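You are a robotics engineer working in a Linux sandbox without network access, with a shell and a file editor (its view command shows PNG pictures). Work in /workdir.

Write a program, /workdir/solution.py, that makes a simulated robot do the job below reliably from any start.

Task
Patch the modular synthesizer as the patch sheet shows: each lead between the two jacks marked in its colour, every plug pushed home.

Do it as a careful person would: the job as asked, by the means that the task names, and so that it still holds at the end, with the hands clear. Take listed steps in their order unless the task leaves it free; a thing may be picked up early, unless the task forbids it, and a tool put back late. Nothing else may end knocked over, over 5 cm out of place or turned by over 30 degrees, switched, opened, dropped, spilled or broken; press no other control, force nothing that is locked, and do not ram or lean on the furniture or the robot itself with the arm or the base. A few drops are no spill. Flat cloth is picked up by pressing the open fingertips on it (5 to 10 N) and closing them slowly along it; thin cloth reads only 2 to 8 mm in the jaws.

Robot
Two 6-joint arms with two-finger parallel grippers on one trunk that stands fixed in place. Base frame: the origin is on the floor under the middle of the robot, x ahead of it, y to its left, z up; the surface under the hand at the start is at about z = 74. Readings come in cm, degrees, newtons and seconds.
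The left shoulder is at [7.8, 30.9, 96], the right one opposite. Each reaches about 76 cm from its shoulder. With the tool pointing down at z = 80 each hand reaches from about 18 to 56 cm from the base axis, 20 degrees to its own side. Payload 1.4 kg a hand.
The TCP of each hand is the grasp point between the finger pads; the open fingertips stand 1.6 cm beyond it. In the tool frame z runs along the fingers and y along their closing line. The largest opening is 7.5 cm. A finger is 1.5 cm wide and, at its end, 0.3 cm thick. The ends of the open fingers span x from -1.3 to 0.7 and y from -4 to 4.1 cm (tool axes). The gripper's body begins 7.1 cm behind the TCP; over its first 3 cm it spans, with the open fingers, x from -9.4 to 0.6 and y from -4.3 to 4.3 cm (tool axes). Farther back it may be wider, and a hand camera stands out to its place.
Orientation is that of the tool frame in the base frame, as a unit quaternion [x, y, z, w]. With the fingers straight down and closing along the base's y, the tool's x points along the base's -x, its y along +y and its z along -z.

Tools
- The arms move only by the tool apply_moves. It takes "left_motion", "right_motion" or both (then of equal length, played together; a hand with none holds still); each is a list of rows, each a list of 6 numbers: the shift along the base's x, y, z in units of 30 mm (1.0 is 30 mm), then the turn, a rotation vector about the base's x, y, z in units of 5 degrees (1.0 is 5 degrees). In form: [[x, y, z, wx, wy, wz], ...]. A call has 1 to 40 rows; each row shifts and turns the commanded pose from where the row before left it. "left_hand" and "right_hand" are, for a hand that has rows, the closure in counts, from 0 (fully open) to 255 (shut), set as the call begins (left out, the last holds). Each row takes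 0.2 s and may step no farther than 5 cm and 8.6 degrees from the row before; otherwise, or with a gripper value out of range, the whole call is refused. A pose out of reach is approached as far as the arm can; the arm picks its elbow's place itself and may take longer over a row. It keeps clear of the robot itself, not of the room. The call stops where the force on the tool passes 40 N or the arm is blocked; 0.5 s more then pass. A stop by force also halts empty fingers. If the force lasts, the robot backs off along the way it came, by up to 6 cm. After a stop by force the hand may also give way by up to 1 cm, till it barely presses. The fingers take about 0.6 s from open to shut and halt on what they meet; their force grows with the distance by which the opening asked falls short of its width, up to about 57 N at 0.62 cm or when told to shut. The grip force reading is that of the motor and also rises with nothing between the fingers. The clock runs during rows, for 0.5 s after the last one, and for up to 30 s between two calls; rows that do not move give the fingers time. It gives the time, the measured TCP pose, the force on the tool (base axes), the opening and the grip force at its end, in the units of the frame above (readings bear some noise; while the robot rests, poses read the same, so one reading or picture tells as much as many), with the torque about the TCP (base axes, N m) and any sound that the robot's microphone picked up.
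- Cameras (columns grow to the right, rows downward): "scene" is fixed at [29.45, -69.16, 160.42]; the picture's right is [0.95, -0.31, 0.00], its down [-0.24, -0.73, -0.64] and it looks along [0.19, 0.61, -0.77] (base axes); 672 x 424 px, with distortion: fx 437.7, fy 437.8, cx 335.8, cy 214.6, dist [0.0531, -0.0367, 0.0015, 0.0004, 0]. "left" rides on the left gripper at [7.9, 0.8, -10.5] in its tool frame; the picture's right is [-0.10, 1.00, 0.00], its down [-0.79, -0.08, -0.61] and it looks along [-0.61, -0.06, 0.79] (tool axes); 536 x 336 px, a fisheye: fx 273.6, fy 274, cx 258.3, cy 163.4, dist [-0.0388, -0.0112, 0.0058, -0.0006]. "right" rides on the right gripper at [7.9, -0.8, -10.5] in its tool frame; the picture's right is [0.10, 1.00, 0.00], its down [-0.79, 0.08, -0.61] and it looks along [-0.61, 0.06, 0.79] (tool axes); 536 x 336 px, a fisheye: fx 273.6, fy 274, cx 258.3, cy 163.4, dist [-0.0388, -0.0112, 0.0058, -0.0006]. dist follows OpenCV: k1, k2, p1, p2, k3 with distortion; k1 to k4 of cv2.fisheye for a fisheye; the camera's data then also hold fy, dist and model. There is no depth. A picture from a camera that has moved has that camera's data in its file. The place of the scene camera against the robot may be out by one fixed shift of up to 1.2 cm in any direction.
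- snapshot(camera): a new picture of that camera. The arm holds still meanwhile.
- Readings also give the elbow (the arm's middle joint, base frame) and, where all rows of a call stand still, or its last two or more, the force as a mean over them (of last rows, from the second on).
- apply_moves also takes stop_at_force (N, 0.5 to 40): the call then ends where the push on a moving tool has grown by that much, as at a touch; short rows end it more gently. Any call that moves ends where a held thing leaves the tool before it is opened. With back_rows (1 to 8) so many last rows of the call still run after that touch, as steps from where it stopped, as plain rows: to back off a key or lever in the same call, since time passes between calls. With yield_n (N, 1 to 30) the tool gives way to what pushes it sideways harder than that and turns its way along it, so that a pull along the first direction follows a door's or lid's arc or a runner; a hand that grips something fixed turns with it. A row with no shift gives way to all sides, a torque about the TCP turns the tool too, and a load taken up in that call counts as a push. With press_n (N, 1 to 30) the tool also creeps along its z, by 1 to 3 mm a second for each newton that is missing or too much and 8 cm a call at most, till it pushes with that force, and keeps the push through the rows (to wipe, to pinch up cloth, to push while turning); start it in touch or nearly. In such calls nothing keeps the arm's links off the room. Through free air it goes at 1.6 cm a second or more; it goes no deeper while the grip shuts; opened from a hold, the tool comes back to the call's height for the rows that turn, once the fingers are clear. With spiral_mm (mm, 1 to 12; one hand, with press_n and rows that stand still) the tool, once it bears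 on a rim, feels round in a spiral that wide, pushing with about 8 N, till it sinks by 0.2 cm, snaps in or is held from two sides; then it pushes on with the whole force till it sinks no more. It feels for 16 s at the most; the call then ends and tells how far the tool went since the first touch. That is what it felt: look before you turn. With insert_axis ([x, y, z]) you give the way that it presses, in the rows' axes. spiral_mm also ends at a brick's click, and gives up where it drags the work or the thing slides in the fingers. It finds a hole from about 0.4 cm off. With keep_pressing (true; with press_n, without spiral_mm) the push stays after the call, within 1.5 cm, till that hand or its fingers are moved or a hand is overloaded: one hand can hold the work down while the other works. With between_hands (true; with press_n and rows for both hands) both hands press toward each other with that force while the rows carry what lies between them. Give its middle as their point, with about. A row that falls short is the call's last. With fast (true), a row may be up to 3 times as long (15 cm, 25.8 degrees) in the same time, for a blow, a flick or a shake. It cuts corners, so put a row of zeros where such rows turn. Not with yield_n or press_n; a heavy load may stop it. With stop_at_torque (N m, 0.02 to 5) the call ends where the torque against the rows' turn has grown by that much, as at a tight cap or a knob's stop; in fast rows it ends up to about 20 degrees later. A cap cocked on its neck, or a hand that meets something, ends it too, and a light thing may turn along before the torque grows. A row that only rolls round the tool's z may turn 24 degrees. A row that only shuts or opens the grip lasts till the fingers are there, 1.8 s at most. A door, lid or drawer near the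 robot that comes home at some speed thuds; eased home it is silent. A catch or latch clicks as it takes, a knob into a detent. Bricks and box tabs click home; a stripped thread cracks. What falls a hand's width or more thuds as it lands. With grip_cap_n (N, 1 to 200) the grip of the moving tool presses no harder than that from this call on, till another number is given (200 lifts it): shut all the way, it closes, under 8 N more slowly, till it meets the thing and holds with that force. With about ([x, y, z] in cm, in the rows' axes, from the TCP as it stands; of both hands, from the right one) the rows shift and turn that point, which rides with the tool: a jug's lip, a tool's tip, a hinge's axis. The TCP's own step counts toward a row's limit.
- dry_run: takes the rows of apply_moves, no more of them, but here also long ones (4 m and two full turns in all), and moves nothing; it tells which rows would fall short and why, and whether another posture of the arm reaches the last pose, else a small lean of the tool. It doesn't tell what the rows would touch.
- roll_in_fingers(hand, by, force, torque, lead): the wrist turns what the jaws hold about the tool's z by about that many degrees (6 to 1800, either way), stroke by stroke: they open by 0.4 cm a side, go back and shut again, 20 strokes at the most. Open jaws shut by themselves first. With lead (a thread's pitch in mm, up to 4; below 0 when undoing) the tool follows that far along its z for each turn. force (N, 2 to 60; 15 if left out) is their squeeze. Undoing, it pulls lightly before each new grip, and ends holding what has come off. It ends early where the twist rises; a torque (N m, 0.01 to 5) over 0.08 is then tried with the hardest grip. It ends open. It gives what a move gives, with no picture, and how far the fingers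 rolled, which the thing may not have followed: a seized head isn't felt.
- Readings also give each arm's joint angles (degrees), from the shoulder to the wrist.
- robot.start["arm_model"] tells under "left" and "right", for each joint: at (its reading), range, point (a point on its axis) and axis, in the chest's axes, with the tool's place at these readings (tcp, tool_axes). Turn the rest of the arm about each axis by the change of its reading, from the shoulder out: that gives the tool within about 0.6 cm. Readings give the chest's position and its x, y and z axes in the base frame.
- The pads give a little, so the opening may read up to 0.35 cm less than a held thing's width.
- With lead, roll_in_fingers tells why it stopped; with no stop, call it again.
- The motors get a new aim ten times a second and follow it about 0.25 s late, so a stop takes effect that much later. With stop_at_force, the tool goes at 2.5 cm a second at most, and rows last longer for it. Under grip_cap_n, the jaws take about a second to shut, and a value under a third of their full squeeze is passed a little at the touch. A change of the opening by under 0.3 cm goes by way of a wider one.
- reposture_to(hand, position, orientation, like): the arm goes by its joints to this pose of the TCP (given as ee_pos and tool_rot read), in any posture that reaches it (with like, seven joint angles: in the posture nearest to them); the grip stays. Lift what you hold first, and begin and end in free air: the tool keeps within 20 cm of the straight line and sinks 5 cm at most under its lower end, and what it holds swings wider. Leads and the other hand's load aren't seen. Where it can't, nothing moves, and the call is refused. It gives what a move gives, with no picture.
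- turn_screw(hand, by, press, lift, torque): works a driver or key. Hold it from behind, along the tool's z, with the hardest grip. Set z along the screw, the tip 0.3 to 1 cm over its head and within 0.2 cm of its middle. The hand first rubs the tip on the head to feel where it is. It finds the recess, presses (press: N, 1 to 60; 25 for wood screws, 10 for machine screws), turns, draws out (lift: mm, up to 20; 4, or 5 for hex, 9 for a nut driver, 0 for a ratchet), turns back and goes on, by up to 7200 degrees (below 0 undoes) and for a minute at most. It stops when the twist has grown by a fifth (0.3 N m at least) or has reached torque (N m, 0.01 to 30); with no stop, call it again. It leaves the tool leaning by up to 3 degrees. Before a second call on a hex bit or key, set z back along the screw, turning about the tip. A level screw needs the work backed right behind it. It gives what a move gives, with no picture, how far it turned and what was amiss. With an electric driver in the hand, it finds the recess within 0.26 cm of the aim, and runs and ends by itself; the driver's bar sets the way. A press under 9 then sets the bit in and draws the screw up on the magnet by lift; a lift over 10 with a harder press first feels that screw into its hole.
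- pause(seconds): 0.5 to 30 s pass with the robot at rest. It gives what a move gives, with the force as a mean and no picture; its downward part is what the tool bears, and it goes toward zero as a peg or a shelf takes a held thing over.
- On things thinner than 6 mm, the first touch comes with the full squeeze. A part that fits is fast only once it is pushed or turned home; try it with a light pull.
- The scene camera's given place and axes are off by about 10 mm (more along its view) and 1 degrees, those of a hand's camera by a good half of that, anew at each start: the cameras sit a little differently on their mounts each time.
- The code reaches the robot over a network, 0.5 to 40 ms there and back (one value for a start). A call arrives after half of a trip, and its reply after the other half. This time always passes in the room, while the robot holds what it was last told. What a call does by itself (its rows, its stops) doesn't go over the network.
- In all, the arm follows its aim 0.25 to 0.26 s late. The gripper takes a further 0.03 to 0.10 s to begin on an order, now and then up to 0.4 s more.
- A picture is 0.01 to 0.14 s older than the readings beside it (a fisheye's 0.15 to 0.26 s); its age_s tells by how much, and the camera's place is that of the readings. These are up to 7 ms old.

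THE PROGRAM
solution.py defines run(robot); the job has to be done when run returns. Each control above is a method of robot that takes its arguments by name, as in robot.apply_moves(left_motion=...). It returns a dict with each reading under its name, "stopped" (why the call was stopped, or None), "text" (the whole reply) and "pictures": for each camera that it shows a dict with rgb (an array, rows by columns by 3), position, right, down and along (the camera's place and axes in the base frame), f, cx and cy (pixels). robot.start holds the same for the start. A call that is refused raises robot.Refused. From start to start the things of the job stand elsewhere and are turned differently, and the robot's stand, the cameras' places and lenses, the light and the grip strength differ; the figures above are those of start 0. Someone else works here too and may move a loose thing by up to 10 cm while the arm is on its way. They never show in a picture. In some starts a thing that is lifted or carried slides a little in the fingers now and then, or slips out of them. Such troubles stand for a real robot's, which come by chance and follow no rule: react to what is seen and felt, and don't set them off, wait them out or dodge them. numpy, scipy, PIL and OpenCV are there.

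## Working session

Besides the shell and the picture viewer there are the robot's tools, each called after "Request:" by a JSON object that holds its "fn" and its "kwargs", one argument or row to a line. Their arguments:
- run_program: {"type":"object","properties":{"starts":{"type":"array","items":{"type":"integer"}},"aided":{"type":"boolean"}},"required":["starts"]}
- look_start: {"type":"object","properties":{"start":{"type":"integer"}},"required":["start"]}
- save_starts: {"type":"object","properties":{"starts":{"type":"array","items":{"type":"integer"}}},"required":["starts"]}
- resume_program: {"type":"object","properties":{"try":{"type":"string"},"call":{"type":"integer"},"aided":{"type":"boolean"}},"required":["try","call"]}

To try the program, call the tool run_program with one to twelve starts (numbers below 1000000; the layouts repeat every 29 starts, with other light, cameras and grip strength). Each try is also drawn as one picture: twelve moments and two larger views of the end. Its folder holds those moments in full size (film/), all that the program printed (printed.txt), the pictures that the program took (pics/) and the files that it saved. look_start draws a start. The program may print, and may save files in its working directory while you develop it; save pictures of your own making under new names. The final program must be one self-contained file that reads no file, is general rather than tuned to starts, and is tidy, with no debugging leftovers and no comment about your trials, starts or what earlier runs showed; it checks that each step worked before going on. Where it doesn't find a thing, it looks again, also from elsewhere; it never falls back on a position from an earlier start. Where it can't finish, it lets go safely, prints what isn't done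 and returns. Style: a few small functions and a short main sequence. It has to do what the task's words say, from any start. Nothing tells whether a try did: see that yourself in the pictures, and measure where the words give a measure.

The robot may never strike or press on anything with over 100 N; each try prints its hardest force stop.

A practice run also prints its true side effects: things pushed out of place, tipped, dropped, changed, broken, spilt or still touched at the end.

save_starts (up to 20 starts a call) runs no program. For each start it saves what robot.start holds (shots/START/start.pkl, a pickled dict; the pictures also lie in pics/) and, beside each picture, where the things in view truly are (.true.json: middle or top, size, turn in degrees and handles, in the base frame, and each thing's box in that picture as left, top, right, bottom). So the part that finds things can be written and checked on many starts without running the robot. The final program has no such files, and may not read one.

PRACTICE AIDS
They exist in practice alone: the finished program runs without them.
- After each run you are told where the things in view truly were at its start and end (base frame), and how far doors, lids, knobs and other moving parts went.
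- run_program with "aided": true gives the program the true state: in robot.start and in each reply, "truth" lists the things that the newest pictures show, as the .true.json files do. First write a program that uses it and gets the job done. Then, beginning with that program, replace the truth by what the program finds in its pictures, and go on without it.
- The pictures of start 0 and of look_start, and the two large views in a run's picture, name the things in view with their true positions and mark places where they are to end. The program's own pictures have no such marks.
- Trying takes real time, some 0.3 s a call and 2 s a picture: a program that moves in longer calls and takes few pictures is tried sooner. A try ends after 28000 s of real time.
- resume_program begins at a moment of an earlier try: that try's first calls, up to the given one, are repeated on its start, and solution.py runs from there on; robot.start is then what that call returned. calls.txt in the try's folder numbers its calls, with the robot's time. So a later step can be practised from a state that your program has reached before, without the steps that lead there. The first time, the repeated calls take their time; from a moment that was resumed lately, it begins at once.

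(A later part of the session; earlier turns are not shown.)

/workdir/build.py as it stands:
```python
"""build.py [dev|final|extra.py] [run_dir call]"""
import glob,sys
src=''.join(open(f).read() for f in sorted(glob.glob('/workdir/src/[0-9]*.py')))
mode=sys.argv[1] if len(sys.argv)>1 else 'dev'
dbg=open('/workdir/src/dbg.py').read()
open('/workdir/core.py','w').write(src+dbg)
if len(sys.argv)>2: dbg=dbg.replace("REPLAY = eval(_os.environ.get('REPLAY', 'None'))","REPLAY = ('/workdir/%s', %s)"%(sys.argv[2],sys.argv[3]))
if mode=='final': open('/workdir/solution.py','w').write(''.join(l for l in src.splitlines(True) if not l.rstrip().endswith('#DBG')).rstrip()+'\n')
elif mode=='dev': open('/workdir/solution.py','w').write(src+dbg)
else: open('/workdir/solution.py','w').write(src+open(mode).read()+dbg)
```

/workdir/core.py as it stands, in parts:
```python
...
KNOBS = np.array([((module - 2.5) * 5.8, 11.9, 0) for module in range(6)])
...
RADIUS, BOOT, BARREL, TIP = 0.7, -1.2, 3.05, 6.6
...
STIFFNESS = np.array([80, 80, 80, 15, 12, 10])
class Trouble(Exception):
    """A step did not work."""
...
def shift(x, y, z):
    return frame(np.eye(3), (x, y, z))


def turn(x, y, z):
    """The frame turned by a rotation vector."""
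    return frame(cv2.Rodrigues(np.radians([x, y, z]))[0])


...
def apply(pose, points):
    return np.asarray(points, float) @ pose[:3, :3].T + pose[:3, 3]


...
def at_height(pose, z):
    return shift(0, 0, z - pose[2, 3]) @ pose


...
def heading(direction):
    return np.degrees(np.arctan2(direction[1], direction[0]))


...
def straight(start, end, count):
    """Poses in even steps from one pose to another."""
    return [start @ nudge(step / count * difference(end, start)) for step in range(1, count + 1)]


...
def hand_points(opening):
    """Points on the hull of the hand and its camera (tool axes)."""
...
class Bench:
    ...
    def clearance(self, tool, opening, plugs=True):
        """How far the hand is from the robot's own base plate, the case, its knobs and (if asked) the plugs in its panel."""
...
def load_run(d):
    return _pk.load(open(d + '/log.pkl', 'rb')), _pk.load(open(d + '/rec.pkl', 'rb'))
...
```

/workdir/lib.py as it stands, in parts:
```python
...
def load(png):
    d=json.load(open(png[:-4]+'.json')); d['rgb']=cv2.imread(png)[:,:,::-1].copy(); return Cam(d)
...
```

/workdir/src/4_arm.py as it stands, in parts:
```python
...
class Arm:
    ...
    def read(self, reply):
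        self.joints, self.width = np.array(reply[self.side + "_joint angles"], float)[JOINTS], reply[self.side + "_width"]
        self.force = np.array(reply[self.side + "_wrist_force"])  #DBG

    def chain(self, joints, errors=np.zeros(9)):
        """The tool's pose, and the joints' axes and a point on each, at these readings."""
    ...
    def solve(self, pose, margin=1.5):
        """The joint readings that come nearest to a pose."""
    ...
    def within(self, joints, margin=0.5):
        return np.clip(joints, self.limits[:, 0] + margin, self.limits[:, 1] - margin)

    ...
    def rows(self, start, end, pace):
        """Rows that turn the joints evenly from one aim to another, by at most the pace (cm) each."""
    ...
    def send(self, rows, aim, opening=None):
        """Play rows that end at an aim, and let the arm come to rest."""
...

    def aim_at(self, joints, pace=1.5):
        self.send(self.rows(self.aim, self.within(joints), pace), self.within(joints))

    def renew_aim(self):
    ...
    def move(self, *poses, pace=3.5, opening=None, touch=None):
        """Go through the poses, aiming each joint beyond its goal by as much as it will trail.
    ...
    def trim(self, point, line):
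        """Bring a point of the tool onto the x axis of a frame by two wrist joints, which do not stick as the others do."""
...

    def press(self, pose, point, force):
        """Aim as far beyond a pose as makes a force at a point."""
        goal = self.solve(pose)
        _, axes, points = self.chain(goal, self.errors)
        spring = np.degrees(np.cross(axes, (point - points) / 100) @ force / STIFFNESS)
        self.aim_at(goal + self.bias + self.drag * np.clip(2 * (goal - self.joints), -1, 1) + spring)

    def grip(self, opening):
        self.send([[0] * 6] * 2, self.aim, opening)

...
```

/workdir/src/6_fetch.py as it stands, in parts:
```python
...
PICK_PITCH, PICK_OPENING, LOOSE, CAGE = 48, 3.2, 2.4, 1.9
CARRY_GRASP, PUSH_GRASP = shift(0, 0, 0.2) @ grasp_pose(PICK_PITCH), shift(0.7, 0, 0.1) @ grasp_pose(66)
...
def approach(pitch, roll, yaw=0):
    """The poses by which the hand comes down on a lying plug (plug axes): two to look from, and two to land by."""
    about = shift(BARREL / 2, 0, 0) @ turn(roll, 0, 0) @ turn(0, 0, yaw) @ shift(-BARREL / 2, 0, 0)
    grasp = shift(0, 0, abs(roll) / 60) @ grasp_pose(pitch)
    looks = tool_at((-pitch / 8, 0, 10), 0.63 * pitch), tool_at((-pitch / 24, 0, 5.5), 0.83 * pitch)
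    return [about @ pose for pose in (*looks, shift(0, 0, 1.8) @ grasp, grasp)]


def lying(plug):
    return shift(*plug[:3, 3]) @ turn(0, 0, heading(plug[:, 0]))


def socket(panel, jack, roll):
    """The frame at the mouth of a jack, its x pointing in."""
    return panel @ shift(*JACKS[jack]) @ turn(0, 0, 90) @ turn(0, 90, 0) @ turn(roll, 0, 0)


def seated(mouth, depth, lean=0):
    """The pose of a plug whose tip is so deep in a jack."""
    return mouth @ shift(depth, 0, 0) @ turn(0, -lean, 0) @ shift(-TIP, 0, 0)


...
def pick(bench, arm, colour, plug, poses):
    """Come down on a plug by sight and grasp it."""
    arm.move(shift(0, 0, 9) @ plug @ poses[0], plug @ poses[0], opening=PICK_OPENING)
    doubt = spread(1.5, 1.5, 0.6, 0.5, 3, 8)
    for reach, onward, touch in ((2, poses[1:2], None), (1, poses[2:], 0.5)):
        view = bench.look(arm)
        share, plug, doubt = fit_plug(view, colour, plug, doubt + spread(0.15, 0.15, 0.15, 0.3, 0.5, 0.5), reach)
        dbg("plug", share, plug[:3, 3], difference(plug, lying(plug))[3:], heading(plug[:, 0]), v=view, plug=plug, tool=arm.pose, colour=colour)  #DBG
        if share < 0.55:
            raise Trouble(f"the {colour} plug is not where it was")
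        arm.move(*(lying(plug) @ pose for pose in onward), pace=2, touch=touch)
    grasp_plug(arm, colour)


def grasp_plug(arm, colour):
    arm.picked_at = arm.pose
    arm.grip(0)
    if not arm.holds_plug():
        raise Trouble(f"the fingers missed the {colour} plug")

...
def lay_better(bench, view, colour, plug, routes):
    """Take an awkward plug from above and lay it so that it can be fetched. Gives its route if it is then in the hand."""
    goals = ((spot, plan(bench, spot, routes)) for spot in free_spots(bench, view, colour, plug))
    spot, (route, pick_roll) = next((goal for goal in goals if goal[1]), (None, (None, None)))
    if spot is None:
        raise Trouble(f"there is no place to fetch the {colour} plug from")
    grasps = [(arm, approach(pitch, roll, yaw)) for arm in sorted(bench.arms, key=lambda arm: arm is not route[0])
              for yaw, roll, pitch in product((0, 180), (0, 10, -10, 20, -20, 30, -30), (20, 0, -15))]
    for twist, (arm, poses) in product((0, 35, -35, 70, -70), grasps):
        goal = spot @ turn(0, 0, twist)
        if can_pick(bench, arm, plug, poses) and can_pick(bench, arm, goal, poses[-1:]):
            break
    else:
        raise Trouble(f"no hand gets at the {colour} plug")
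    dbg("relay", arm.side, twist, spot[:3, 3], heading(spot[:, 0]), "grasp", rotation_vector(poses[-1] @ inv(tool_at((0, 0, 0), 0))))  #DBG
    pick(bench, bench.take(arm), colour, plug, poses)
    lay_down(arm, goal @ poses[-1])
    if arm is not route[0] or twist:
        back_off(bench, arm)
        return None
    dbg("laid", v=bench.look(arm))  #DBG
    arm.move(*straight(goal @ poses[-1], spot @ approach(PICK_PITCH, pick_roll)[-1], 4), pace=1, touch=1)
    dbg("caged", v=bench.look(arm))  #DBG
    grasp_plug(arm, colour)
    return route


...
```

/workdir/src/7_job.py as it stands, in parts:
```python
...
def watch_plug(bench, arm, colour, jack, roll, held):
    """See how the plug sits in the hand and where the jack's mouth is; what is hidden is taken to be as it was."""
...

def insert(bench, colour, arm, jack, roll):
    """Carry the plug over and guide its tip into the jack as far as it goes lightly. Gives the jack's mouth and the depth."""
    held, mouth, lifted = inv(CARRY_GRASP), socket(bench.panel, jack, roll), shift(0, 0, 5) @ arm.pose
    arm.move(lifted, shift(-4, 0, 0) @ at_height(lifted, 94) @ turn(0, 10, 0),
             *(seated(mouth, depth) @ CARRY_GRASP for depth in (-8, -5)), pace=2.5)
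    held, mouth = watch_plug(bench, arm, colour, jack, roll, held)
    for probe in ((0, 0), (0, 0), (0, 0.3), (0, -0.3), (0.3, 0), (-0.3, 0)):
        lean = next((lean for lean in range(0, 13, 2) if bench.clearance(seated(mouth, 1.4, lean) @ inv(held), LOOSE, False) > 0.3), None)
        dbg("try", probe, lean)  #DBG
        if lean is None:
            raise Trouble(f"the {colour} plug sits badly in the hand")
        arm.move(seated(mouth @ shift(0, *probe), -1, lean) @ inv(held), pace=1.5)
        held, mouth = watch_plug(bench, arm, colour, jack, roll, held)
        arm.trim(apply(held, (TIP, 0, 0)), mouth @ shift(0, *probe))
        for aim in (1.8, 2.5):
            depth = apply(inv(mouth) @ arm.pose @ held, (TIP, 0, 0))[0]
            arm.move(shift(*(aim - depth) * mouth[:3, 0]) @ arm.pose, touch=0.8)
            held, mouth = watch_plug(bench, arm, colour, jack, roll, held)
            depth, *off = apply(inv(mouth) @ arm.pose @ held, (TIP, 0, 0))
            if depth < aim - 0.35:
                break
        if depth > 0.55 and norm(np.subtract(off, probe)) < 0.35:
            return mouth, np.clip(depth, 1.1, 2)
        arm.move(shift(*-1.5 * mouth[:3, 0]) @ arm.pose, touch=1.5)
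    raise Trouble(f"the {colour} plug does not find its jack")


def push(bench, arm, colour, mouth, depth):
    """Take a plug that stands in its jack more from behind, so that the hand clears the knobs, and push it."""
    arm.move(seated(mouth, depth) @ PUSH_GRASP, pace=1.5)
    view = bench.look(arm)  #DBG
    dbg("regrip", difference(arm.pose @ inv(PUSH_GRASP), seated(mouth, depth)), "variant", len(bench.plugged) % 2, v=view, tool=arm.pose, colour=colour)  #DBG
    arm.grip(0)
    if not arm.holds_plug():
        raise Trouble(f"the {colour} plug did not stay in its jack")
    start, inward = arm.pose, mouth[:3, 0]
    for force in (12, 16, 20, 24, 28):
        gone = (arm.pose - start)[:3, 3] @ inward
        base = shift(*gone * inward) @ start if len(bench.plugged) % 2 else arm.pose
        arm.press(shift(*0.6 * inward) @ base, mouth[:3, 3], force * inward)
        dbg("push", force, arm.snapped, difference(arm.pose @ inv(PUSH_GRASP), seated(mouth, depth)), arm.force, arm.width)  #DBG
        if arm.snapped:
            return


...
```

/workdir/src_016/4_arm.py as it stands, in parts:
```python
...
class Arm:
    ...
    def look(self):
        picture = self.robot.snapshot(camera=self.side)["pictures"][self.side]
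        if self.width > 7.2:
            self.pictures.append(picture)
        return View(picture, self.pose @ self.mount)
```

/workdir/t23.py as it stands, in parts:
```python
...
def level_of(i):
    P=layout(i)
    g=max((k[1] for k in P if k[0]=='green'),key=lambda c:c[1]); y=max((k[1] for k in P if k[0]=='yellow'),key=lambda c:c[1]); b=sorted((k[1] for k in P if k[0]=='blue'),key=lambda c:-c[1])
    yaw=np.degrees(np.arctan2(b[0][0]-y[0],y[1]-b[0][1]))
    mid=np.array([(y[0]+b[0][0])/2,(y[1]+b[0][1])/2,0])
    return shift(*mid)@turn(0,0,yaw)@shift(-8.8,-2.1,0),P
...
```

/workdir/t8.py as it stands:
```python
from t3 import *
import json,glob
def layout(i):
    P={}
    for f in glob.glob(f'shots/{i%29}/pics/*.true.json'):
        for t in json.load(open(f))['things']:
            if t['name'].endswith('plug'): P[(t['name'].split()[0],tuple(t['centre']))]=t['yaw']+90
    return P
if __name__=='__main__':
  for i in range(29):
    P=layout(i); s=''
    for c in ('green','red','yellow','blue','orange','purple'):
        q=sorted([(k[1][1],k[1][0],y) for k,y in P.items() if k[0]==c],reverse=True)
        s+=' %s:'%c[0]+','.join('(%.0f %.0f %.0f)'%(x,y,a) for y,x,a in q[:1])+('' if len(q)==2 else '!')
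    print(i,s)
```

```bash
cd /workdir && python3 - <<'E'
import re
p='src/7_job.py'; s=open(p).read()
old=s[s.index('def insert('):s.index('def push(')]
new='''def tip_in(mouth, arm, held):
    """How deep the held plug's tip is in a jack, and how far off its axis."""
    depth, *off = apply(inv(mouth) @ arm.pose @ held, (TIP, 0, 0))
    return depth, norm(off)


def feel_for_hole(arm, mouth, held):
    """Lean the tip lightly on the jack's rim and stir it, ever harder, until it sinks."""
    goal = arm.solve(shift(*apply(mouth, (0.8, 0, 0)) - apply(arm.pose @ held, (TIP, 0, 0))) @ arm.pose)
    for force in np.arange(2, 5.6, 0.5):
        stir = [mouth[:3, :3] @ (4, force * np.cos(angle), force * np.sin(angle)) for angle in np.arange(8) * np.pi / 4]
        arm.aim_at(*(goal + arm.bias + arm.spring(goal, mouth[:3, 3], push) for push in stir), pace=4)
        dbg("stir", force, apply(inv(mouth) @ arm.pose @ held, (TIP, 0, 0)))  #DBG
        if tip_in(mouth, arm, held)[0] > 0.75:
            return


def insert(bench, colour, arm, jack, roll):
    """Carry the plug over and guide its tip into the jack as far as it goes lightly. Gives the jack's mouth and the depth."""
    held, mouth, lifted = inv(CARRY_GRASP), socket(bench.panel, jack, roll), shift(0, 0, 5) @ arm.pose
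    arm.move(lifted, shift(-4, 0, 0) @ at_height(lifted, 94) @ turn(0, 10, 0),
             *(seated(mouth, depth) @ CARRY_GRASP for depth in (-8, -5)), pace=2.5)
    held, mouth = watch_plug(bench, arm, colour, jack, roll, held)
    for _ in range(3):
        lean = next((lean for lean in range(0, 13, 2) if bench.clearance(seated(mouth, 1.4, lean) @ inv(held), LOOSE, False) > 0.3), None)
        dbg("try", lean)  #DBG
        if lean is None:
            raise Trouble(f"the {colour} plug sits badly in the hand")
        arm.move(seated(mouth, -1, lean) @ inv(held), pace=1.5)
        held, mouth = watch_plug(bench, arm, colour, jack, roll, held)
        arm.trim(apply(held, (TIP, 0, 0)), mouth)
        for aim in (1.8, 2.5):
            arm.move(shift(*(aim - tip_in(mouth, arm, held)[0]) * mouth[:3, 0]) @ arm.pose, touch=0.8)
            held, mouth = watch_plug(bench, arm, colour, jack, roll, held)
            if tip_in(mouth, arm, held)[0] < aim - 0.35:
                break
        if tip_in(mouth, arm, held)[0] < 0.7:
            feel_for_hole(arm, mouth, held)
            held, mouth = watch_plug(bench, arm, colour, jack, roll, held)
        depth, off = tip_in(mouth, arm, held)
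        if depth > 0.55 and off < 0.35:
            return mouth, np.clip(depth, 1.1, 2)
        arm.move(shift(*(-3.5 - depth) * mouth[:3, 0]) @ arm.pose, touch=1.5)
        held, mouth = watch_plug(bench, arm, colour, jack, roll, held)
    raise Trouble(f"the {colour} plug does not find its jack")


'''
s=s.replace(old,new); open(p,'w').write(s)

p='src/4_arm.py'; s=open(p).read()
s=s.replace('''    def aim_at(self, joints, pace=1.5):
        self.send(self.rows(self.aim, self.within(joints), pace), self.within(joints))
''','''    def aim_at(self, *aims, pace=1.5):
        aims = [self.aim, *map(self.within, aims)]
        self.send([row for start, end in zip(aims, aims[1:]) for row in self.rows(start, end, pace)], aims[-1])
''')
old=s[s.index('    def press('):s.index('    def grip(')]
new='''    def spring(self, joints, point, force):
        """By how much the joints give when the tool bears a force at a point."""
        _, axes, points = self.chain(joints, self.errors)
        return np.degrees(np.cross(axes, (point - points) / 100) @ force / STIFFNESS)

    def press(self, pose, point, force):
        """Aim as far beyond a pose as makes a force at a point."""
        goal = self.solve(pose)
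        self.aim_at(goal + self.bias + self.drag * np.clip(2 * (goal - self.joints), -1, 1) + self.spring(goal, point, force))

'''
s=s.replace(old,new); open(p,'w').write(s)

p='src/6_fetch.py'; s=open(p).read()
s=s.replace('''        arm.move(*(lying(plug) @ pose for pose in onward), pace=2, touch=touch)
    grasp_plug(arm, colour)


def grasp_plug(arm, colour):
    arm.picked_at = arm.pose
''','''        arm.move(*(lying(plug) @ pose for pose in onward), pace=2, touch=touch)
    grasp_plug(arm, colour, lying(plug) @ poses[-1])


def grasp_plug(arm, colour, tool):
    """Narrow the fingers about a plug, settle them on the ground, and shut them."""
    arm.move(shift(0, 0, -0.3) @ tool, opening=CAGE, touch=0.5)
    arm.picked_at = arm.pose
''')
s=s.replace('''    arm.move(*straight(goal @ poses[-1], spot @ approach(PICK_PITCH, pick_roll)[-1], 4), pace=1, touch=1)
    dbg("caged", v=bench.look(arm))  #DBG
    grasp_plug(arm, colour)
''','''    tool = spot @ shift(0.5, 0, 0) @ approach(PICK_PITCH, pick_roll)[-1]
    arm.move(*straight(goal @ poses[-1], tool, 4), pace=1, touch=1)
    dbg("caged", v=bench.look(arm), tool=arm.pose)  #DBG
    grasp_plug(arm, colour, tool)
''')
s=s.replace('dbg("laid", v=bench.look(arm))','dbg("laid", v=bench.look(arm), tool=arm.pose)')
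open(p,'w').write(s)
E
python3 build.py dev && python3 -c "import core"
```

```text
(no output)
```

Request:
{"fn": "run_program", "kwargs": {
  "starts": [29,30,32,33],
  "aided": true
}}

```text
start 29: the program ran to its end; ended at 702 s after 418 calls; force stops 0; side effects: none; picture: runs/021_start29/film.png
truly, at the start (base frame, cm): red patch lead middle [36.5, 34.0, 75.2]; red plug middle [51.1, 36.1, 75.6], turned -90.0 degrees; red plug middle [51.1, 31.9, 75.6], turned -90.0 degrees; blue patch lead middle [34.8, -25.9, 75.2]; blue plug middle [49.3, -23.3, 75.6], turned -88.0 degrees; blue plug middle [49.5, -27.5, 75.6], turned -88.0 degrees; yellow patch lead middle [36.5, 25.6, 75.2]; yellow plug middle [51.1, 27.7, 75.6], turned -90.0 degrees; green patch lead middle [36.5, 42.4, 75.2]; green plug middle [51.1, 44.5, 75.6], turned -90.0 degrees; green plug middle [51.1, 40.3, 75.6], turned -90.0 degrees; purple patch lead middle [35.5, -42.7, 75.2]; purple plug middle [50.0, -40.0, 75.6], turned -88.0 degrees; purple plug middle [50.1, -44.2, 75.6], turned -88.0 degrees; orange patch lead middle [35.1, -34.3, 75.2]; orange plug middle [49.6, -31.7, 75.6], turned -88.0 degrees
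truly, at the end (base frame, cm): red patch lead middle [33.5, 13.8, 89.0]; red plug middle [45.0, 10.7, 83.4], turned -56.0 degrees; red plug middle [45.4, 16.4, 83.4], turned -88.0 degrees; blue patch lead middle [34.7, 4.0, 88.6]; blue plug middle [43.8, -6.7, 83.4], turned -99.0 degrees; blue plug middle [45.2, 13.5, 83.4], turned -130.0 degrees; yellow patch lead middle [29.3, 4.6, 85.2]; yellow plug middle [40.4, -0.6, 80.7], turned -62.0 degrees; yellow plug middle [41.0, 8.0, 80.7], turned -99.0 degrees; green patch lead middle [32.9, 3.6, 88.9]; green plug middle [44.2, -0.9, 83.4], turned -57.0 degrees; green plug middle [44.4, 2.0, 83.4], turned -80.0 degrees; purple patch lead middle [28.4, -7.1, 86.1]; purple plug middle [39.6, -12.2, 80.7], turned -99.0 degrees; purple plug middle [40.2, -3.6, 80.8], turned -137.0 degrees; orange patch lead middle [31.7, -11.6, 87.8]
12 plugs are home
real time 924 s, cpu 30 s

start 30: the program ran to its end; ended at 680 s after 399 calls; force stops 0; side effects: none; picture: runs/021_start30/film.png
truly, at the start (base frame, cm): red patch lead middle [36.9, 54.9, 75.2]; red plug middle [51.6, 56.1, 75.6], turned -93.0 degrees; red plug middle [51.3, 51.9, 75.6], turned -93.0 degrees; blue patch lead middle [38.4, -5.4, 75.2]; blue plug middle [53.0, -3.6, 75.6], turned -91.0 degrees; blue plug middle [52.9, -7.8, 75.6], turned -91.0 degrees; yellow patch lead middle [36.4, 46.5, 75.2]; yellow plug middle [51.1, 47.7, 75.6], turned -93.0 degrees; yellow plug middle [50.8, 43.6, 75.6], turned -93.0 degrees; green patch lead middle [37.3, 63.3, 75.2]; green plug middle [52.0, 64.5, 75.6], turned -93.0 degrees; green plug middle [51.8, 60.3, 75.6], turned -93.0 degrees; purple patch lead middle [38.0,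 -22.2, 75.2]; purple plug middle [52.7, -20.4, 75.6], turned -91.0 degrees; purple plug middle [52.6, -24.6, 75.6], turned -91.0 degrees; orange patch lead middle [38.2, -13.8, 75.2]
truly, at the end (base frame, cm): red patch lead middle [33.2, 32.7, 87.8]; red plug middle [44.6, 30.7, 83.4], turned -23.0 degrees; red plug middle [44.9, 36.5, 83.4], turned -36.0 degrees; blue patch lead middle [34.7, 23.5, 88.2]; blue plug middle [44.1, 13.3, 83.5], turned -93.0 degrees; blue plug middle [44.8, 33.6, 83.4], turned -89.0 degrees; yellow patch lead middle [29.2, 23.9, 86.0]; yellow plug middle [40.5, 19.2, 80.7], turned -53.0 degrees; yellow plug middle [40.8, 27.9, 80.7], turned -92.0 degrees; green patch lead middle [32.5, 22.2, 88.2]; green plug middle [44.3, 19.1, 83.4], turned -77.0 degrees; green plug middle [44.4, 22.0, 83.4], turned -91.0 degrees; purple patch lead middle [28.8, 12.2, 85.6]; purple plug middle [40.2, 7.6, 80.7], turned -97.0 degrees; purple plug middle [40.4, 16.3, 80.7], turned -130.0 degrees; orange patch lead middle [32.2, 8.2, 88.1]
12 plugs are home
real time 893 s, cpu 31 s

start 32: the program ran to its end; ended at 673 s after 388 calls; force stops 0; side effects: sy keys knob was changed; sy yellow is still touched; sy purple is still touched; picture: runs/021_start32/film.png
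truly, at the start (base frame, cm): red patch lead middle [26.5, 59.0, 75.2]; red plug middle [41.1, 61.1, 75.6], turned -90.0 degrees; red plug middle [41.1, 56.9, 75.6], turned -90.0 degrees; blue patch lead middle [27.9, -4.2, 75.2]; blue plug middle [41.9, 0.5, 75.6], turned -80.0 degrees; blue plug middle [42.6, -3.7, 75.6], turned -80.0 degrees; yellow patch lead middle [26.5, 50.6, 75.2]; yellow plug middle [41.1, 52.7, 75.6], turned -90.0 degrees; yellow plug middle [41.1, 48.5, 75.6], turned -90.0 degrees; green patch lead middle [26.5, 67.4, 75.2]; green plug middle [41.1, 69.5, 75.6], turned -90.0 degrees; green plug middle [41.1, 65.3, 75.6], turned -90.0 degrees; purple patch lead middle [30.9, -20.7, 75.2]; purple plug middle [44.9, -16.1, 75.6], turned -80.0 degrees; purple plug middle [45.6, -20.2, 75.6], turned -80.0 degrees; orange patch lead middle [29.4, -12.5, 75.2]
truly, at the end (base frame, cm): red patch lead middle [24.4, 37.2, 88.6]; red plug middle [36.4, 35.1, 83.4], turned -32.0 degrees; red plug middle [35.9, 40.8, 83.4], turned -83.0 degrees; blue patch lead middle [27.3, 26.9, 88.4]; blue plug middle [38.0, 17.7, 83.4], turned -97.0 degrees; blue plug middle [36.1, 37.9, 83.4], turned -123.0 degrees; yellow patch lead middle [21.8, 26.5, 86.1]; yellow plug middle [33.7, 23.2, 80.7], turned -49.0 degrees; yellow plug middle [32.9, 31.8, 80.7], turned -88.0 degrees; green patch lead middle [25.5, 26.0, 88.5]; green plug middle [37.5, 23.5, 83.4], turned -67.0 degrees; green plug middle [37.1, 26.4, 83.5], turned -86.0 degrees; purple patch lead middle [22.9, 14.9, 86.2]; purple plug middle [34.8, 11.6, 80.8], turned -98.0 degrees; purple plug middle [34.0, 20.2, 80.7], turned -129.0 degrees; orange patch lead middle [26.8, 11.1, 88.4]
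12 plugs are home
real time 1215 s, cpu 31 s

start 33: the program ran to its end; ended at 770 s after 460 calls; force stops 0; side effects: none; picture: runs/021_start33/film.png
truly, at the start (base frame, cm): red patch lead middle [36.5, 44.0, 75.2]; red plug middle [51.1, 46.1, 75.6], turned -90.0 degrees; red plug middle [51.1, 41.9, 75.6], turned -90.0 degrees; blue patch lead middle [40.0, -15.4, 75.2]; blue plug middle [54.6, -13.1, 75.6], turned -89.0 degrees; blue plug middle [54.7, -17.3, 75.6], turned -89.0 degrees; yellow patch lead middle [36.5, 35.6, 75.2]; yellow plug middle [51.1, 37.7, 75.6], turned -90.0 degrees; yellow plug middle [51.1, 33.5, 75.6], turned -90.0 degrees; green patch lead middle [36.5, 52.4, 75.2]; green plug middle [51.1, 54.5, 75.6], turned -90.0 degrees; green plug middle [51.1, 50.3, 75.6], turned -90.0 degrees; purple patch lead middle [40.2, -32.2, 75.2]; purple plug middle [54.8, -29.9, 75.6], turned -89.0 degrees; purple plug middle [54.9, -34.1, 75.6], turned -89.0 degrees; orange patch lead middle [40.1, -23.8, 75.2]
truly, at the end (base frame, cm): red patch lead middle [33.3, 23.5, 88.8]; red plug middle [44.9, 20.8, 83.4], turned -30.0 degrees; red plug middle [45.0, 26.6, 83.4], turned -89.0 degrees; blue patch lead middle [35.1, 13.7, 88.6]; blue plug middle [44.7, 3.4, 83.4], turned -111.0 degrees; blue plug middle [45.0, 23.7, 83.4], turned -130.0 degrees; yellow patch lead middle [29.6, 13.9, 86.0]; yellow plug middle [41.0, 9.3, 80.7], turned -66.0 degrees; yellow plug middle [41.1, 17.9, 80.7], turned -92.0 degrees; green patch lead middle [33.1, 10.3, 89.3]; green plug middle [44.8, 9.2, 83.4], turned -97.0 degrees; green plug middle [44.8, 12.1, 83.4], turned -93.0 degrees; purple patch lead middle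 [29.4, 2.2, 85.7]; purple plug middle [40.9, -2.3, 80.7], turned -92.0 degrees; purple plug middle [41.0, 6.4, 80.7], turned -135.0 degrees; orange patch lead middle [33.0, -1.6, 88.0]
12 plugs are home
real time 1022 s, cpu 33 s
```

View /workdir/runs/021_start32/film.png

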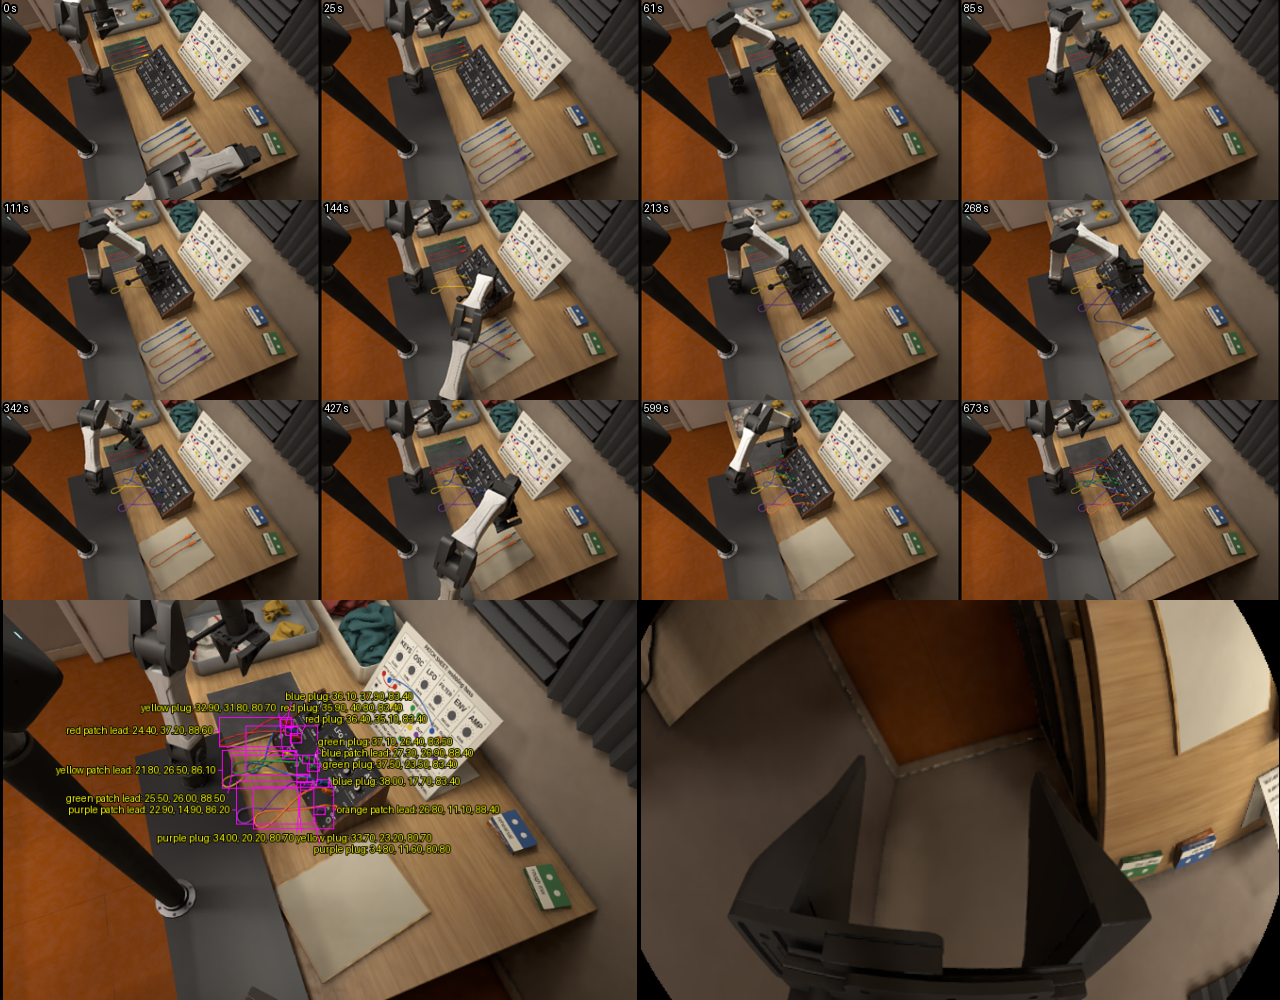

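```bash
cd /workdir && cp -r src src_021; ls runs/021_start32 runs/021_start32/film; grep -E "TROUBLE|HOME|relay|plan|!!" runs/021_start32/dbg.txt | cut -c1-200
```

```text
runs/021_start32:
calls.txt
dbg.txt
film
film.png
log.pkl
pics
printed.txt
rec.pkl
solution.py

runs/021_start32/film:
00_0s.png
01_25s.png
02_61s.png
03_85s.png
04_111s.png
05_144s.png
06_213s.png
07_268s.png
08_342s.png
09_427s.png
10_599s.png
11_673s.png
[15] plan [ 6.37 23.48 75.59] 0.01 [(154, 'left', 2, 0, -5), (219, 'left', 4, 0, -5)]
[36]   !! apply_moves None ['heard: snap']
[39] HOME yellow 2
[41] plan [ 8.08 28.08 75.59] 30.01 [(247, 'left', 4, 0, 0)]
[65]   !! apply_moves None ['heard: snap']
[68] HOME yellow 4
[71] plan [  4.32 -41.88  75.59] 9.73 [(318, 'left', 5, 0, -5), (250, 'left', 6, 0, -5), (334, 'right', 5, 30, 0), (246, 'right', 6, 10, 0)]
[91]   !! apply_moves None ['heard: snap']
[94] HOME purple 6
[96] plan [ -3.43 -38.4   75.59] -50.34 [(280, 'left', 5, 0, 0), (306, 'right', 5, 30, 0)]
[123]   !! apply_moves None ['heard: snap']
[126] HOME purple 5
[129] plan [  2.83 -25.15  75.58] 11.52 [(315, 'left', 9, 0, 0), (158, 'left', 13, 0, 0), (189, 'right', 13, 35, 0)]
[152]   !! apply_moves None ['heard: snap']
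[155] HOME blue 13
[158] plan [  2.54 -26.4   75.59] -33.14 [(335, 'left', 9, 0, 5)]
[185]   !! apply_moves None ['heard: snap']
[188] HOME blue 9
[190] plan [ 7.28 31.8  75.59] -0.13 [(142, 'left', 8, 0, 0), (184, 'left', 10, 0, 0)]
[212]   !! apply_moves None ['heard: snap']
[215] HOME red 8
[217] plan [ 8.44 35.57 75.59] 38.09 [(214, 'left', 10, 0, 0)]
[240]   !! apply_moves None ['heard: snap']
[243] HOME red 10
[246] plan [  3.6  -33.37  75.58] 8.83 [(198, 'left', 14, 0, 0), (154, 'left', 15, 0, 0), (219, 'right', 14, 25, 0), (170, 'right', 15, 20, 0)]
[269]   !! apply_moves None ['heard: snap']
[272] HOME orange 15
[275] plan [ -2.24 -30.31  75.58] -38.78 [(182, 'left', 14, 0, 0), (203, 'right', 14, 25, 0)]
[300]   !! apply_moves None ['heard: snap']
[303] HOME orange 14
[305] plan [ 7.9  40.34 75.59] -0.48 [(318, 'left', 11, 0, 0), (341, 'left', 12, 0, 0)]
[326]   !! apply_moves None ['heard: snap']
[329] HOME green 11
[331] plan [ 4.31 29.08 75.59] 59.16 []
[331] plan [ 3.05 27.66 75.6 ] 5.58 []
[331] plan [ 6.05 27.66 75.6 ] 5.58 [(240, 'left', 12, 0, 0)]
[331] relay left 0 [37.24 52.39 75.6 ] 5.58 grasp [0. 0. 0.]
[374]   !! apply_moves None ['heard: snap']
[377] HOME green 12
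```

```bash
cd /workdir && python3 - <<'E'
from PIL import Image
im=Image.open('runs/021_start32/film/11_673s.png'); print(im.size)
w,h=im.size
im.crop((int(w*.15),int(h*.05),int(w*.65),int(h*.7))).resize((1100,int(1100*.65*h/(.5*w))),Image.LANCZOS).save('tmp/m.png')
E
tail -20 runs/021_start32/printed.txt; tail -5 runs/021_start32/calls.txt; cat tools.py | head -60
```

```text
(640, 400)
12 plugs are home
real time 1215 s, cpu 31 s
384 666.5 s apply_moves
385 666.6 s snapshot
386 668.9 s apply_moves
387 668.9 s snapshot
388 672.7 s apply_moves
import cv2, numpy as np, sys, glob
def mont(files, out, cols=2, scale=1.0, crop=None):
    ims=[cv2.imread(f) if isinstance(f,str) else f for f in files]
    if crop: ims=[i[crop[1]:crop[3],crop[0]:crop[2]] for i in ims]
    ims=[cv2.resize(i,None,fx=scale,fy=scale,interpolation=cv2.INTER_CUBIC if scale>1 else cv2.INTER_AREA) if scale!=1 else i for i in ims]
    h=max(i.shape[0] for i in ims); w=max(i.shape[1] for i in ims)
    rows=-(-len(ims)//cols); M=np.zeros((rows*h,cols*w,3),np.uint8)
    for k,i in enumerate(ims):
        i=i.copy()
        if isinstance(files[k],str): cv2.putText(i,files[k].split('/')[-1][:-4],(3,14),0,0.5,(0,255,255),1)
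        M[k//cols*h:k//cols*h+i.shape[0],k%cols*w:k%cols*w+i.shape[1]]=i
    cv2.imwrite(out,M)
def fitpic(view, half=40, k=5, flip=False):
    px,ed,w,mis=view.fit[:4]; c=px.mean(0).round().astype(int)
    im=np.pad(view.rgb[:,:,::-1].astype(np.uint8),((400,400),(400,400),(0,0)))[c[1]+400-half:c[1]+400+half,c[0]+400-half:c[0]+400+half]
    im=cv2.resize(im,None,fx=k,fy=k,interpolation=cv2.INTER_CUBIC)
    f=lambda p: tuple(((p-c+half+.5)*k-.5).round().astype(int).tolist())
    for p,e,ww in zip(px,ed,w):
        cv2.circle(im,f(p),1,(255,255,255),-1)
        if ww>.3: cv2.circle(im,f(e),2,(255,255,0),1)
    return im
def shots(d, calls, out='tmp/m.png', cols=3, scale=1.0, crop=None, rec=None):
    """montage of the snapshots of a run by call number (a range takes all snapshots in it)"""
    import pickle
    rec=rec or pickle.load(open(d+'/rec.pkl','rb')); ims=[]
    for n in calls:
        if rec[n][0]!='snapshot': continue
        im=cv2.imdecode(list(rec[n][2]['pictures'].values())[0]['rgb'],1)[:,:,::-1].copy()
        if crop: im=im[crop[1]:crop[3],crop[0]:crop[2]].copy()
        im=cv2.resize(im,None,fx=scale,fy=scale,interpolation=cv2.INTER_CUBIC if scale>1 else cv2.INTER_AREA)
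        cv2.putText(im,str(n),(3,14),0,0.5,(255,255,0),1); ims.append(im)
    mont(ims,out,cols)
```

View /workdir/tmp/m.png

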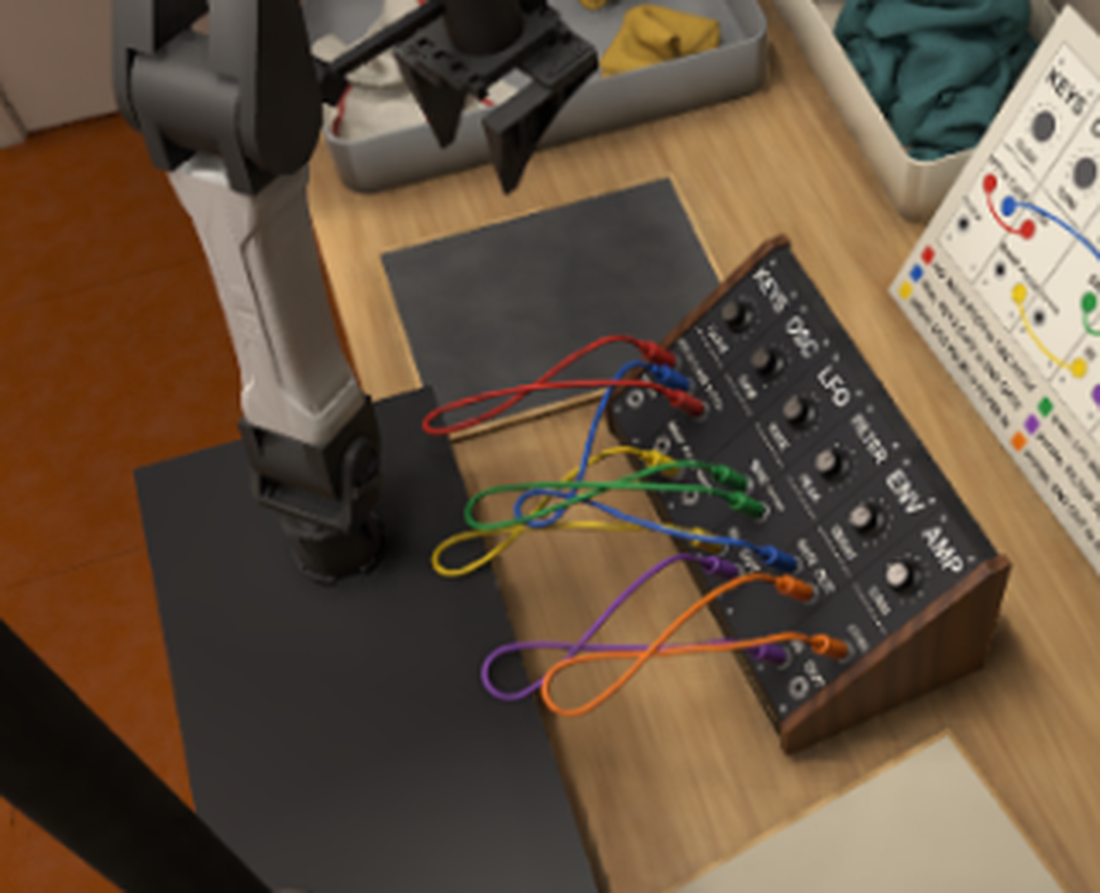

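```bash
cd /workdir && cat t23.py | head -30; python3 - <<'E'
from core import *
import pickle
for s in (29,30,32,33):
    log,rec=load_run('runs/021_start%d'%s)
    last={}
    for l in log:
        if l[0]=='truth':
            for t in l[2]:
                last[t['name'] if 'plug' not in t['name'] else 'plug']=(l[1],t)
    print(s, [l[2]['panel'][:3,3].round(1) for l in log if l[0]=='panel'])
    for k,(n,t) in last.items():
        if 'lead' in k or s==32: print('  ',n,{a:b for a,b in t.items() if a not in('box','boxes')})
E
```

```text
from t8 import *
def level_of(i):
    P=layout(i)
    g=max((k[1] for k in P if k[0]=='green'),key=lambda c:c[1]); y=max((k[1] for k in P if k[0]=='yellow'),key=lambda c:c[1]); b=sorted((k[1] for k in P if k[0]=='blue'),key=lambda c:-c[1])
    yaw=np.degrees(np.arctan2(b[0][0]-y[0],y[1]-b[0][1]))
    mid=np.array([(y[0]+b[0][0])/2,(y[1]+b[0][1])/2,0])
    return shift(*mid)@turn(0,0,yaw)@shift(-8.8,-2.1,0),P
if __name__=='__main__':
  for i in range(29):
    level,P=level_of(i); panel=level@board_at((0,0,80),35,0); A={s:arm(i,s) for s in('left','right')}
    s='%2d x%.0f y%3.0f a%2.0f '%(i,panel[0,3],panel[1,3],heading(level[:,0]))
    for j in (2,4,11,12,8,10,9,13,5,6,14,15):
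        s+=' %d:'%j
        for side in ('left','right'):
            a=A[side]
            r=next((r for r in range(0,-61*a.outward,-5*a.outward) if a.reaches(*(seated(socket(panel,j,r),d)@g for d,g in ((1,grasp_pose(46)),(-7,grasp_pose(46)),(3,PUSH_GRASP))))),None)
            s+=('-' if r is None else str(abs(r)))+'/'
        s=s[:-1]
    for side in ('left','right'):
        a=A[side]; s+=' |'+side[0]
        for aside in (28,23.5,-23.5,-27.5,-32,-44):
            p=level@shift(7,aside,75.6)
            r=next((r for r in sorted(range(-20,21,5),key=abs) if a.reaches(*(p@q for q in approach(r)[::3]))),None)
            s+=' '+('-' if r is None else str(r))
    print(s,flush=True)
29 [array([41.3,  0.5, 80. ])]
   418 {'name': 'red patch lead', 'centre': [33.5, 13.8, 89.0], 'corners': [[42.9, 10.8, 86.4], [43.2, 16.6, 86.4], [24.3, 15.1, 88.6], [24.4, 12.7, 89.3]], 'top_z': 89.9}
   418 {'name': 'blue patch lead', 'centre': [34.7, 4.0, 88.6], 'corners': [[41.7, -6.5, 86.4], [43.0, 13.7, 86.4], [27.4, 5.6, 88.8], [27.2, 3.6, 88.9]], 'top_z': 89.1}
   418 {'name': 'yellow patch lead', 'centre': [29.3, 4.6, 85.2], 'corners': [[38.3, -0.5, 83.7], [38.9, 8.2, 83.7], [20.6, 6.5, 83.8], [20.3, 4.0, 84.3]], 'top_z': 86.4}
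   418 {'name': 'green patch lead', 'centre': [32.9, 3.6, 88.9], 'corners': [[42.0, -0.8, 86.4], [42.2, 2.2, 86.4], [24.6, 8.2, 88.3], [23.8, 5.9, 89.5]], 'top_z': 89.8}
   418 {'name': 'purple patch lead', 'centre': [28.4, -7.1, 86.1], 'corners': [[37.5, -12.0, 83.7], [38.0, -3.4, 83.8], [19.6, -5.0, 86.3], [19.5, -7.5, 85.6]], 'top_z': 87.0}
   418 {'name': 'orange patch lead', 'centre': [31.7, -11.6, 87.8], 'corners': [[41.1, -15.2, 86.4], [41.4, -9.5, 86.4], [22.5, -9.9, 87.1], [22.4, -11.8, 86.2]], 'top_z': 89.1}
30 [array([41.6, 21.3, 80. ])]
   399 {'name': 'red patch lead', 'centre': [33.2, 32.7, 87.8], 'corners': [[24.3, 30.9, 87.1], [42.5, 30.7, 86.5], [42.7, 36.5, 86.4], [24.3, 32.7, 85.4]], 'top_z': 89.4}
   399 {'name': 'blue patch lead', 'centre': [34.7, 23.5, 88.2], 'corners': [[41.9, 13.4, 86.5], [42.6, 33.6, 86.4], [27.5, 25.2, 87.3], [27.1, 23.1, 87.4]], 'top_z': 88.9}
   399 {'name': 'yellow patch lead', 'centre': [29.2, 23.9, 86.0], 'corners': [[38.4, 19.3, 83.7], [38.7, 27.9, 83.7], [20.3, 25.4, 85.4], [20.2, 22.9, 86.0]], 'top_z': 86.9}
   399 {'name': 'green patch lead', 'centre': [32.5, 22.2, 88.2], 'corners': [[42.1, 19.1, 86.4], [42.2, 22.1, 86.4], [23.9, 25.6, 87.1], [23.3, 22.5, 87.7]], 'top_z': 89.3}
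   399 {'name': 'purple patch lead', 'centre': [28.8, 12.2, 85.6], 'corners': [[38.0, 7.7, 83.7], [38.3, 16.4, 83.7], [19.8, 13.7, 85.3], [19.6, 11.6, 84.7]], 'top_z': 86.7}
   399 {'name': 'orange patch lead', 'centre': [32.2, 8.2, 88.1], 'corners': [[41.7, 4.7, 86.4], [41.9, 10.4, 86.4], [23.1, 10.1, 87.4], [23.2, 7.6, 86.6]], 'top_z': 89.3}
32 [array([33.9, 24.3, 80. ])]
   388 {'name': 'red patch lead', 'centre': [24.4, 37.2, 88.6], 'corners': [[15.6, 35.6, 89.0], [34.3, 34.8, 86.4], [33.7, 40.6, 86.4], [15.1, 37.8, 88.0]], 'top_z': 89.6}
   388 {'name': 'purple plug', 'centre': [34.0, 20.2, 80.7], 'size': [1.4, 1.4, 7.8], 'yaw': -129.0, 'tilt': 35, 'foot_top_z': [77.0, 84.5]}
   388 {'name': 'blue patch lead', 'centre': [27.3, 26.9, 88.4], 'corners': [[19.9, 25.2, 88.3], [35.9, 17.6, 86.4], [34.0, 37.7, 86.4], [19.8, 27.3, 88.3]], 'top_z': 89.0}
   388 {'name': 'yellow patch lead', 'centre': [21.8, 26.5, 86.1], 'corners': [[13.1, 24.3, 86.4], [31.6, 23.0, 83.7], [30.8, 31.6, 83.7], [12.8, 26.9, 85.9]], 'top_z': 87.0}
   388 {'name': 'green patch lead', 'centre': [25.5, 26.0, 88.5], 'corners': [[35.3, 23.3, 86.4], [35.0, 26.2, 86.5], [16.5, 29.1, 87.7], [16.1, 26.4, 88.4]], 'top_z': 89.4}
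   388 {'name': 'purple patch lead', 'centre': [22.9, 14.9, 86.2], 'corners': [[14.2, 12.9, 85.9], [32.6, 11.4, 83.8], [31.8, 20.1, 83.7], [13.8, 15.4, 86.7]], 'top_z': 87.0}
   388 {'name': 'orange patch lead', 'centre': [26.8, 11.1, 88.4], 'corners': [[17.8, 9.3, 87.5], [36.7, 8.9, 86.4], [36.1, 14.6, 86.4], [17.5, 11.8, 88.2]], 'top_z': 89.5}
33 [array([41.4,  9.4, 80. ])]
   460 {'name': 'red patch lead', 'centre': [33.3, 23.5, 88.8], 'corners': [[24.2, 22.2, 89.3], [42.8, 20.8, 86.4], [42.8, 26.6, 86.4], [24.1, 24.5, 88.3]], 'top_z': 89.8}
   460 {'name': 'blue patch lead', 'centre': [35.1, 13.7, 88.6], 'corners': [[27.5, 12.9, 88.8], [42.6, 3.5, 86.4], [42.8, 23.7, 86.4], [27.7, 15.0, 88.9]], 'top_z': 89.2}
   460 {'name': 'yellow patch lead', 'centre': [29.6, 13.9, 86.0], 'corners': [[20.6, 12.8, 86.0], [38.9, 9.3, 83.7], [39.0, 18.0, 83.7], [20.7, 15.4, 85.6]], 'top_z': 86.9}
   460 {'name': 'green patch lead', 'centre': [33.1, 10.3, 89.3], 'corners': [[24.5, 7.6, 89.2], [42.6, 9.2, 86.4], [42.7, 12.1, 86.4], [23.8, 10.7, 89.5]], 'top_z': 90.5}
   460 {'name': 'purple patch lead', 'centre': [29.4, 2.2, 85.7], 'corners': [[20.5, 1.3, 84.9], [38.7, -2.3, 83.7], [38.8, 6.4, 83.7], [20.5, 3.8, 85.6]], 'top_z': 86.7}
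   460 {'name': 'orange patch lead', 'centre': [33.0, -1.6, 88.0], 'corners': [[42.5, -5.2, 86.4], [42.5, 0.5, 86.4], [23.9, 0.4, 87.3], [23.9, -2.0, 86.2]], 'top_z': 89.3}
```

```bash
cd /workdir && python3 - <<'E'
from t23 import *
import pickle
for i in range(29):
    level,P=level_of(i); st=pickle.load(open(f'shots/{i}/start.pkl','rb'))
    print(i, level[:2,3].round(0), round(heading(level[:,0])), np.round(st['chest position'],1), end=' | ')
    if i%3==2: print()
print()
from core import *
log,rec=load_run('runs/021_start32')
# knob clearance over the run
panel=[l[2]['panel'] for l in log if l[0]=='panel'][0]
for l in log:
    if 'tool' in l[2] if l[0]!='truth' else False:
        if l[0] in('held','regrip'):
            p=apply(inv(panel)@l[2]['tool'],hand_points(2.4))
            d=[np.max([np.hypot(p[:,0]-k[0],p[:,1]-k[1])-0.9,p[:,2]-1.6],axis=0).min() for k in KNOBS]
            if min(d)<1.5: print(l[0],l[1],l[2]['colour'],np.round(d,1))
E
grep -n "knob" -r runs/021_start32/printed.txt runs/021_start32/calls.txt | head
```

```text
0 [41.  0.] -2 [-0. -0. 96.] | 1 [43. 20.] 2 [ 0. -0. 96.] | 2 [33. 15.] -2 [-0. -0. 96.] | 
3 [33. 24.] 1 [-0.  0. 96.] | 4 [44. 10.] 4 [ 0. -0. 96.] | 5 [38. 14.] 3 [ 0.  0. 96.] | 
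6 [34. 24.] 3 [ 0. -0. 96.] | 7 [42. 20.] -1 [ 0. -0. 96.] | 8 [37. 20.] 0 [ 0.  0. 96.] | 
9 [42. 14.] 1 [ 0. -0. 96.] | 10 [48. -6.] 3 [-0.  0. 96.] | 11 [37.  5.] -1 [ 0.  0. 96.] | 
12 [42. 20.] -1 [-0.  0. 96.] | 13 [38. 25.] -1 [-0. -0. 96.] | 14 [37.  5.] 0 [-0. -0. 96.] | 
15 [39.  5.] 3 [-0. -0. 96.] | 16 [41. 20.] -2 [ 0. -0. 96.] | 17 [42. 16.] -4 [-0. -0. 96.] | 
18 [38. 14.] 2 [ 0.  0. 96.] | 19 [39.  5.] 2 [ 0. -0. 96.] | 20 [42. 20.] 0 [ 0. -0. 96.] | 
21 [38. 14.] 2 [ 0.  0. 96.] | 22 [39. 25.] 3 [ 0. -0. 96.] | 23 [38. 25.] -1 [ 0. -0. 96.] | 
24 [37. 15.] -1 [ 0.  0. 96.] | 25 [42. 10.] 0 [ 0.  0. 96.] | 26 [42. 10.] -1 [-0.  0. 96.] | 
27 [37. 24.] -1 [ 0. -0. 96.] | 28 [38. 24.] 2 [-0.  0. 96.] | 
held 28 yellow [ 2.1  0.5  0.5  5.  10.7 16.5]
held 57 yellow [10.8  5.   0.5  0.5  2.   7.8]
held 84 purple [24.2 18.5 12.7  6.9  1.1  0.7]
held 114 purple [13.8  8.   2.3  1.   0.9  4.8]
held 144 blue [16.4 10.7  6.1  1.2  1.1  3.4]
held 177 blue [ 1.   1.1  6.  10.7 16.5 22.3]
held 261 orange [25.1 19.3 13.5  8.3  3.3  1.1]
held 293 orange [19.4 13.6  8.3  3.3  1.1  1.3]
held 319 green [ 8.3  3.3  1.3  1.4  6.  10.9]
held 354 green [10.6  6.1  1.1  1.   3.5  8.2]
held 356 green [10.7  6.1  1.1  0.8  3.5  8. ]
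held 364 green [10.8  6.2  1.   0.8  3.4  8.1]
held 366 green [10.9  5.8  0.7  0.4  3.3  7.9]
```

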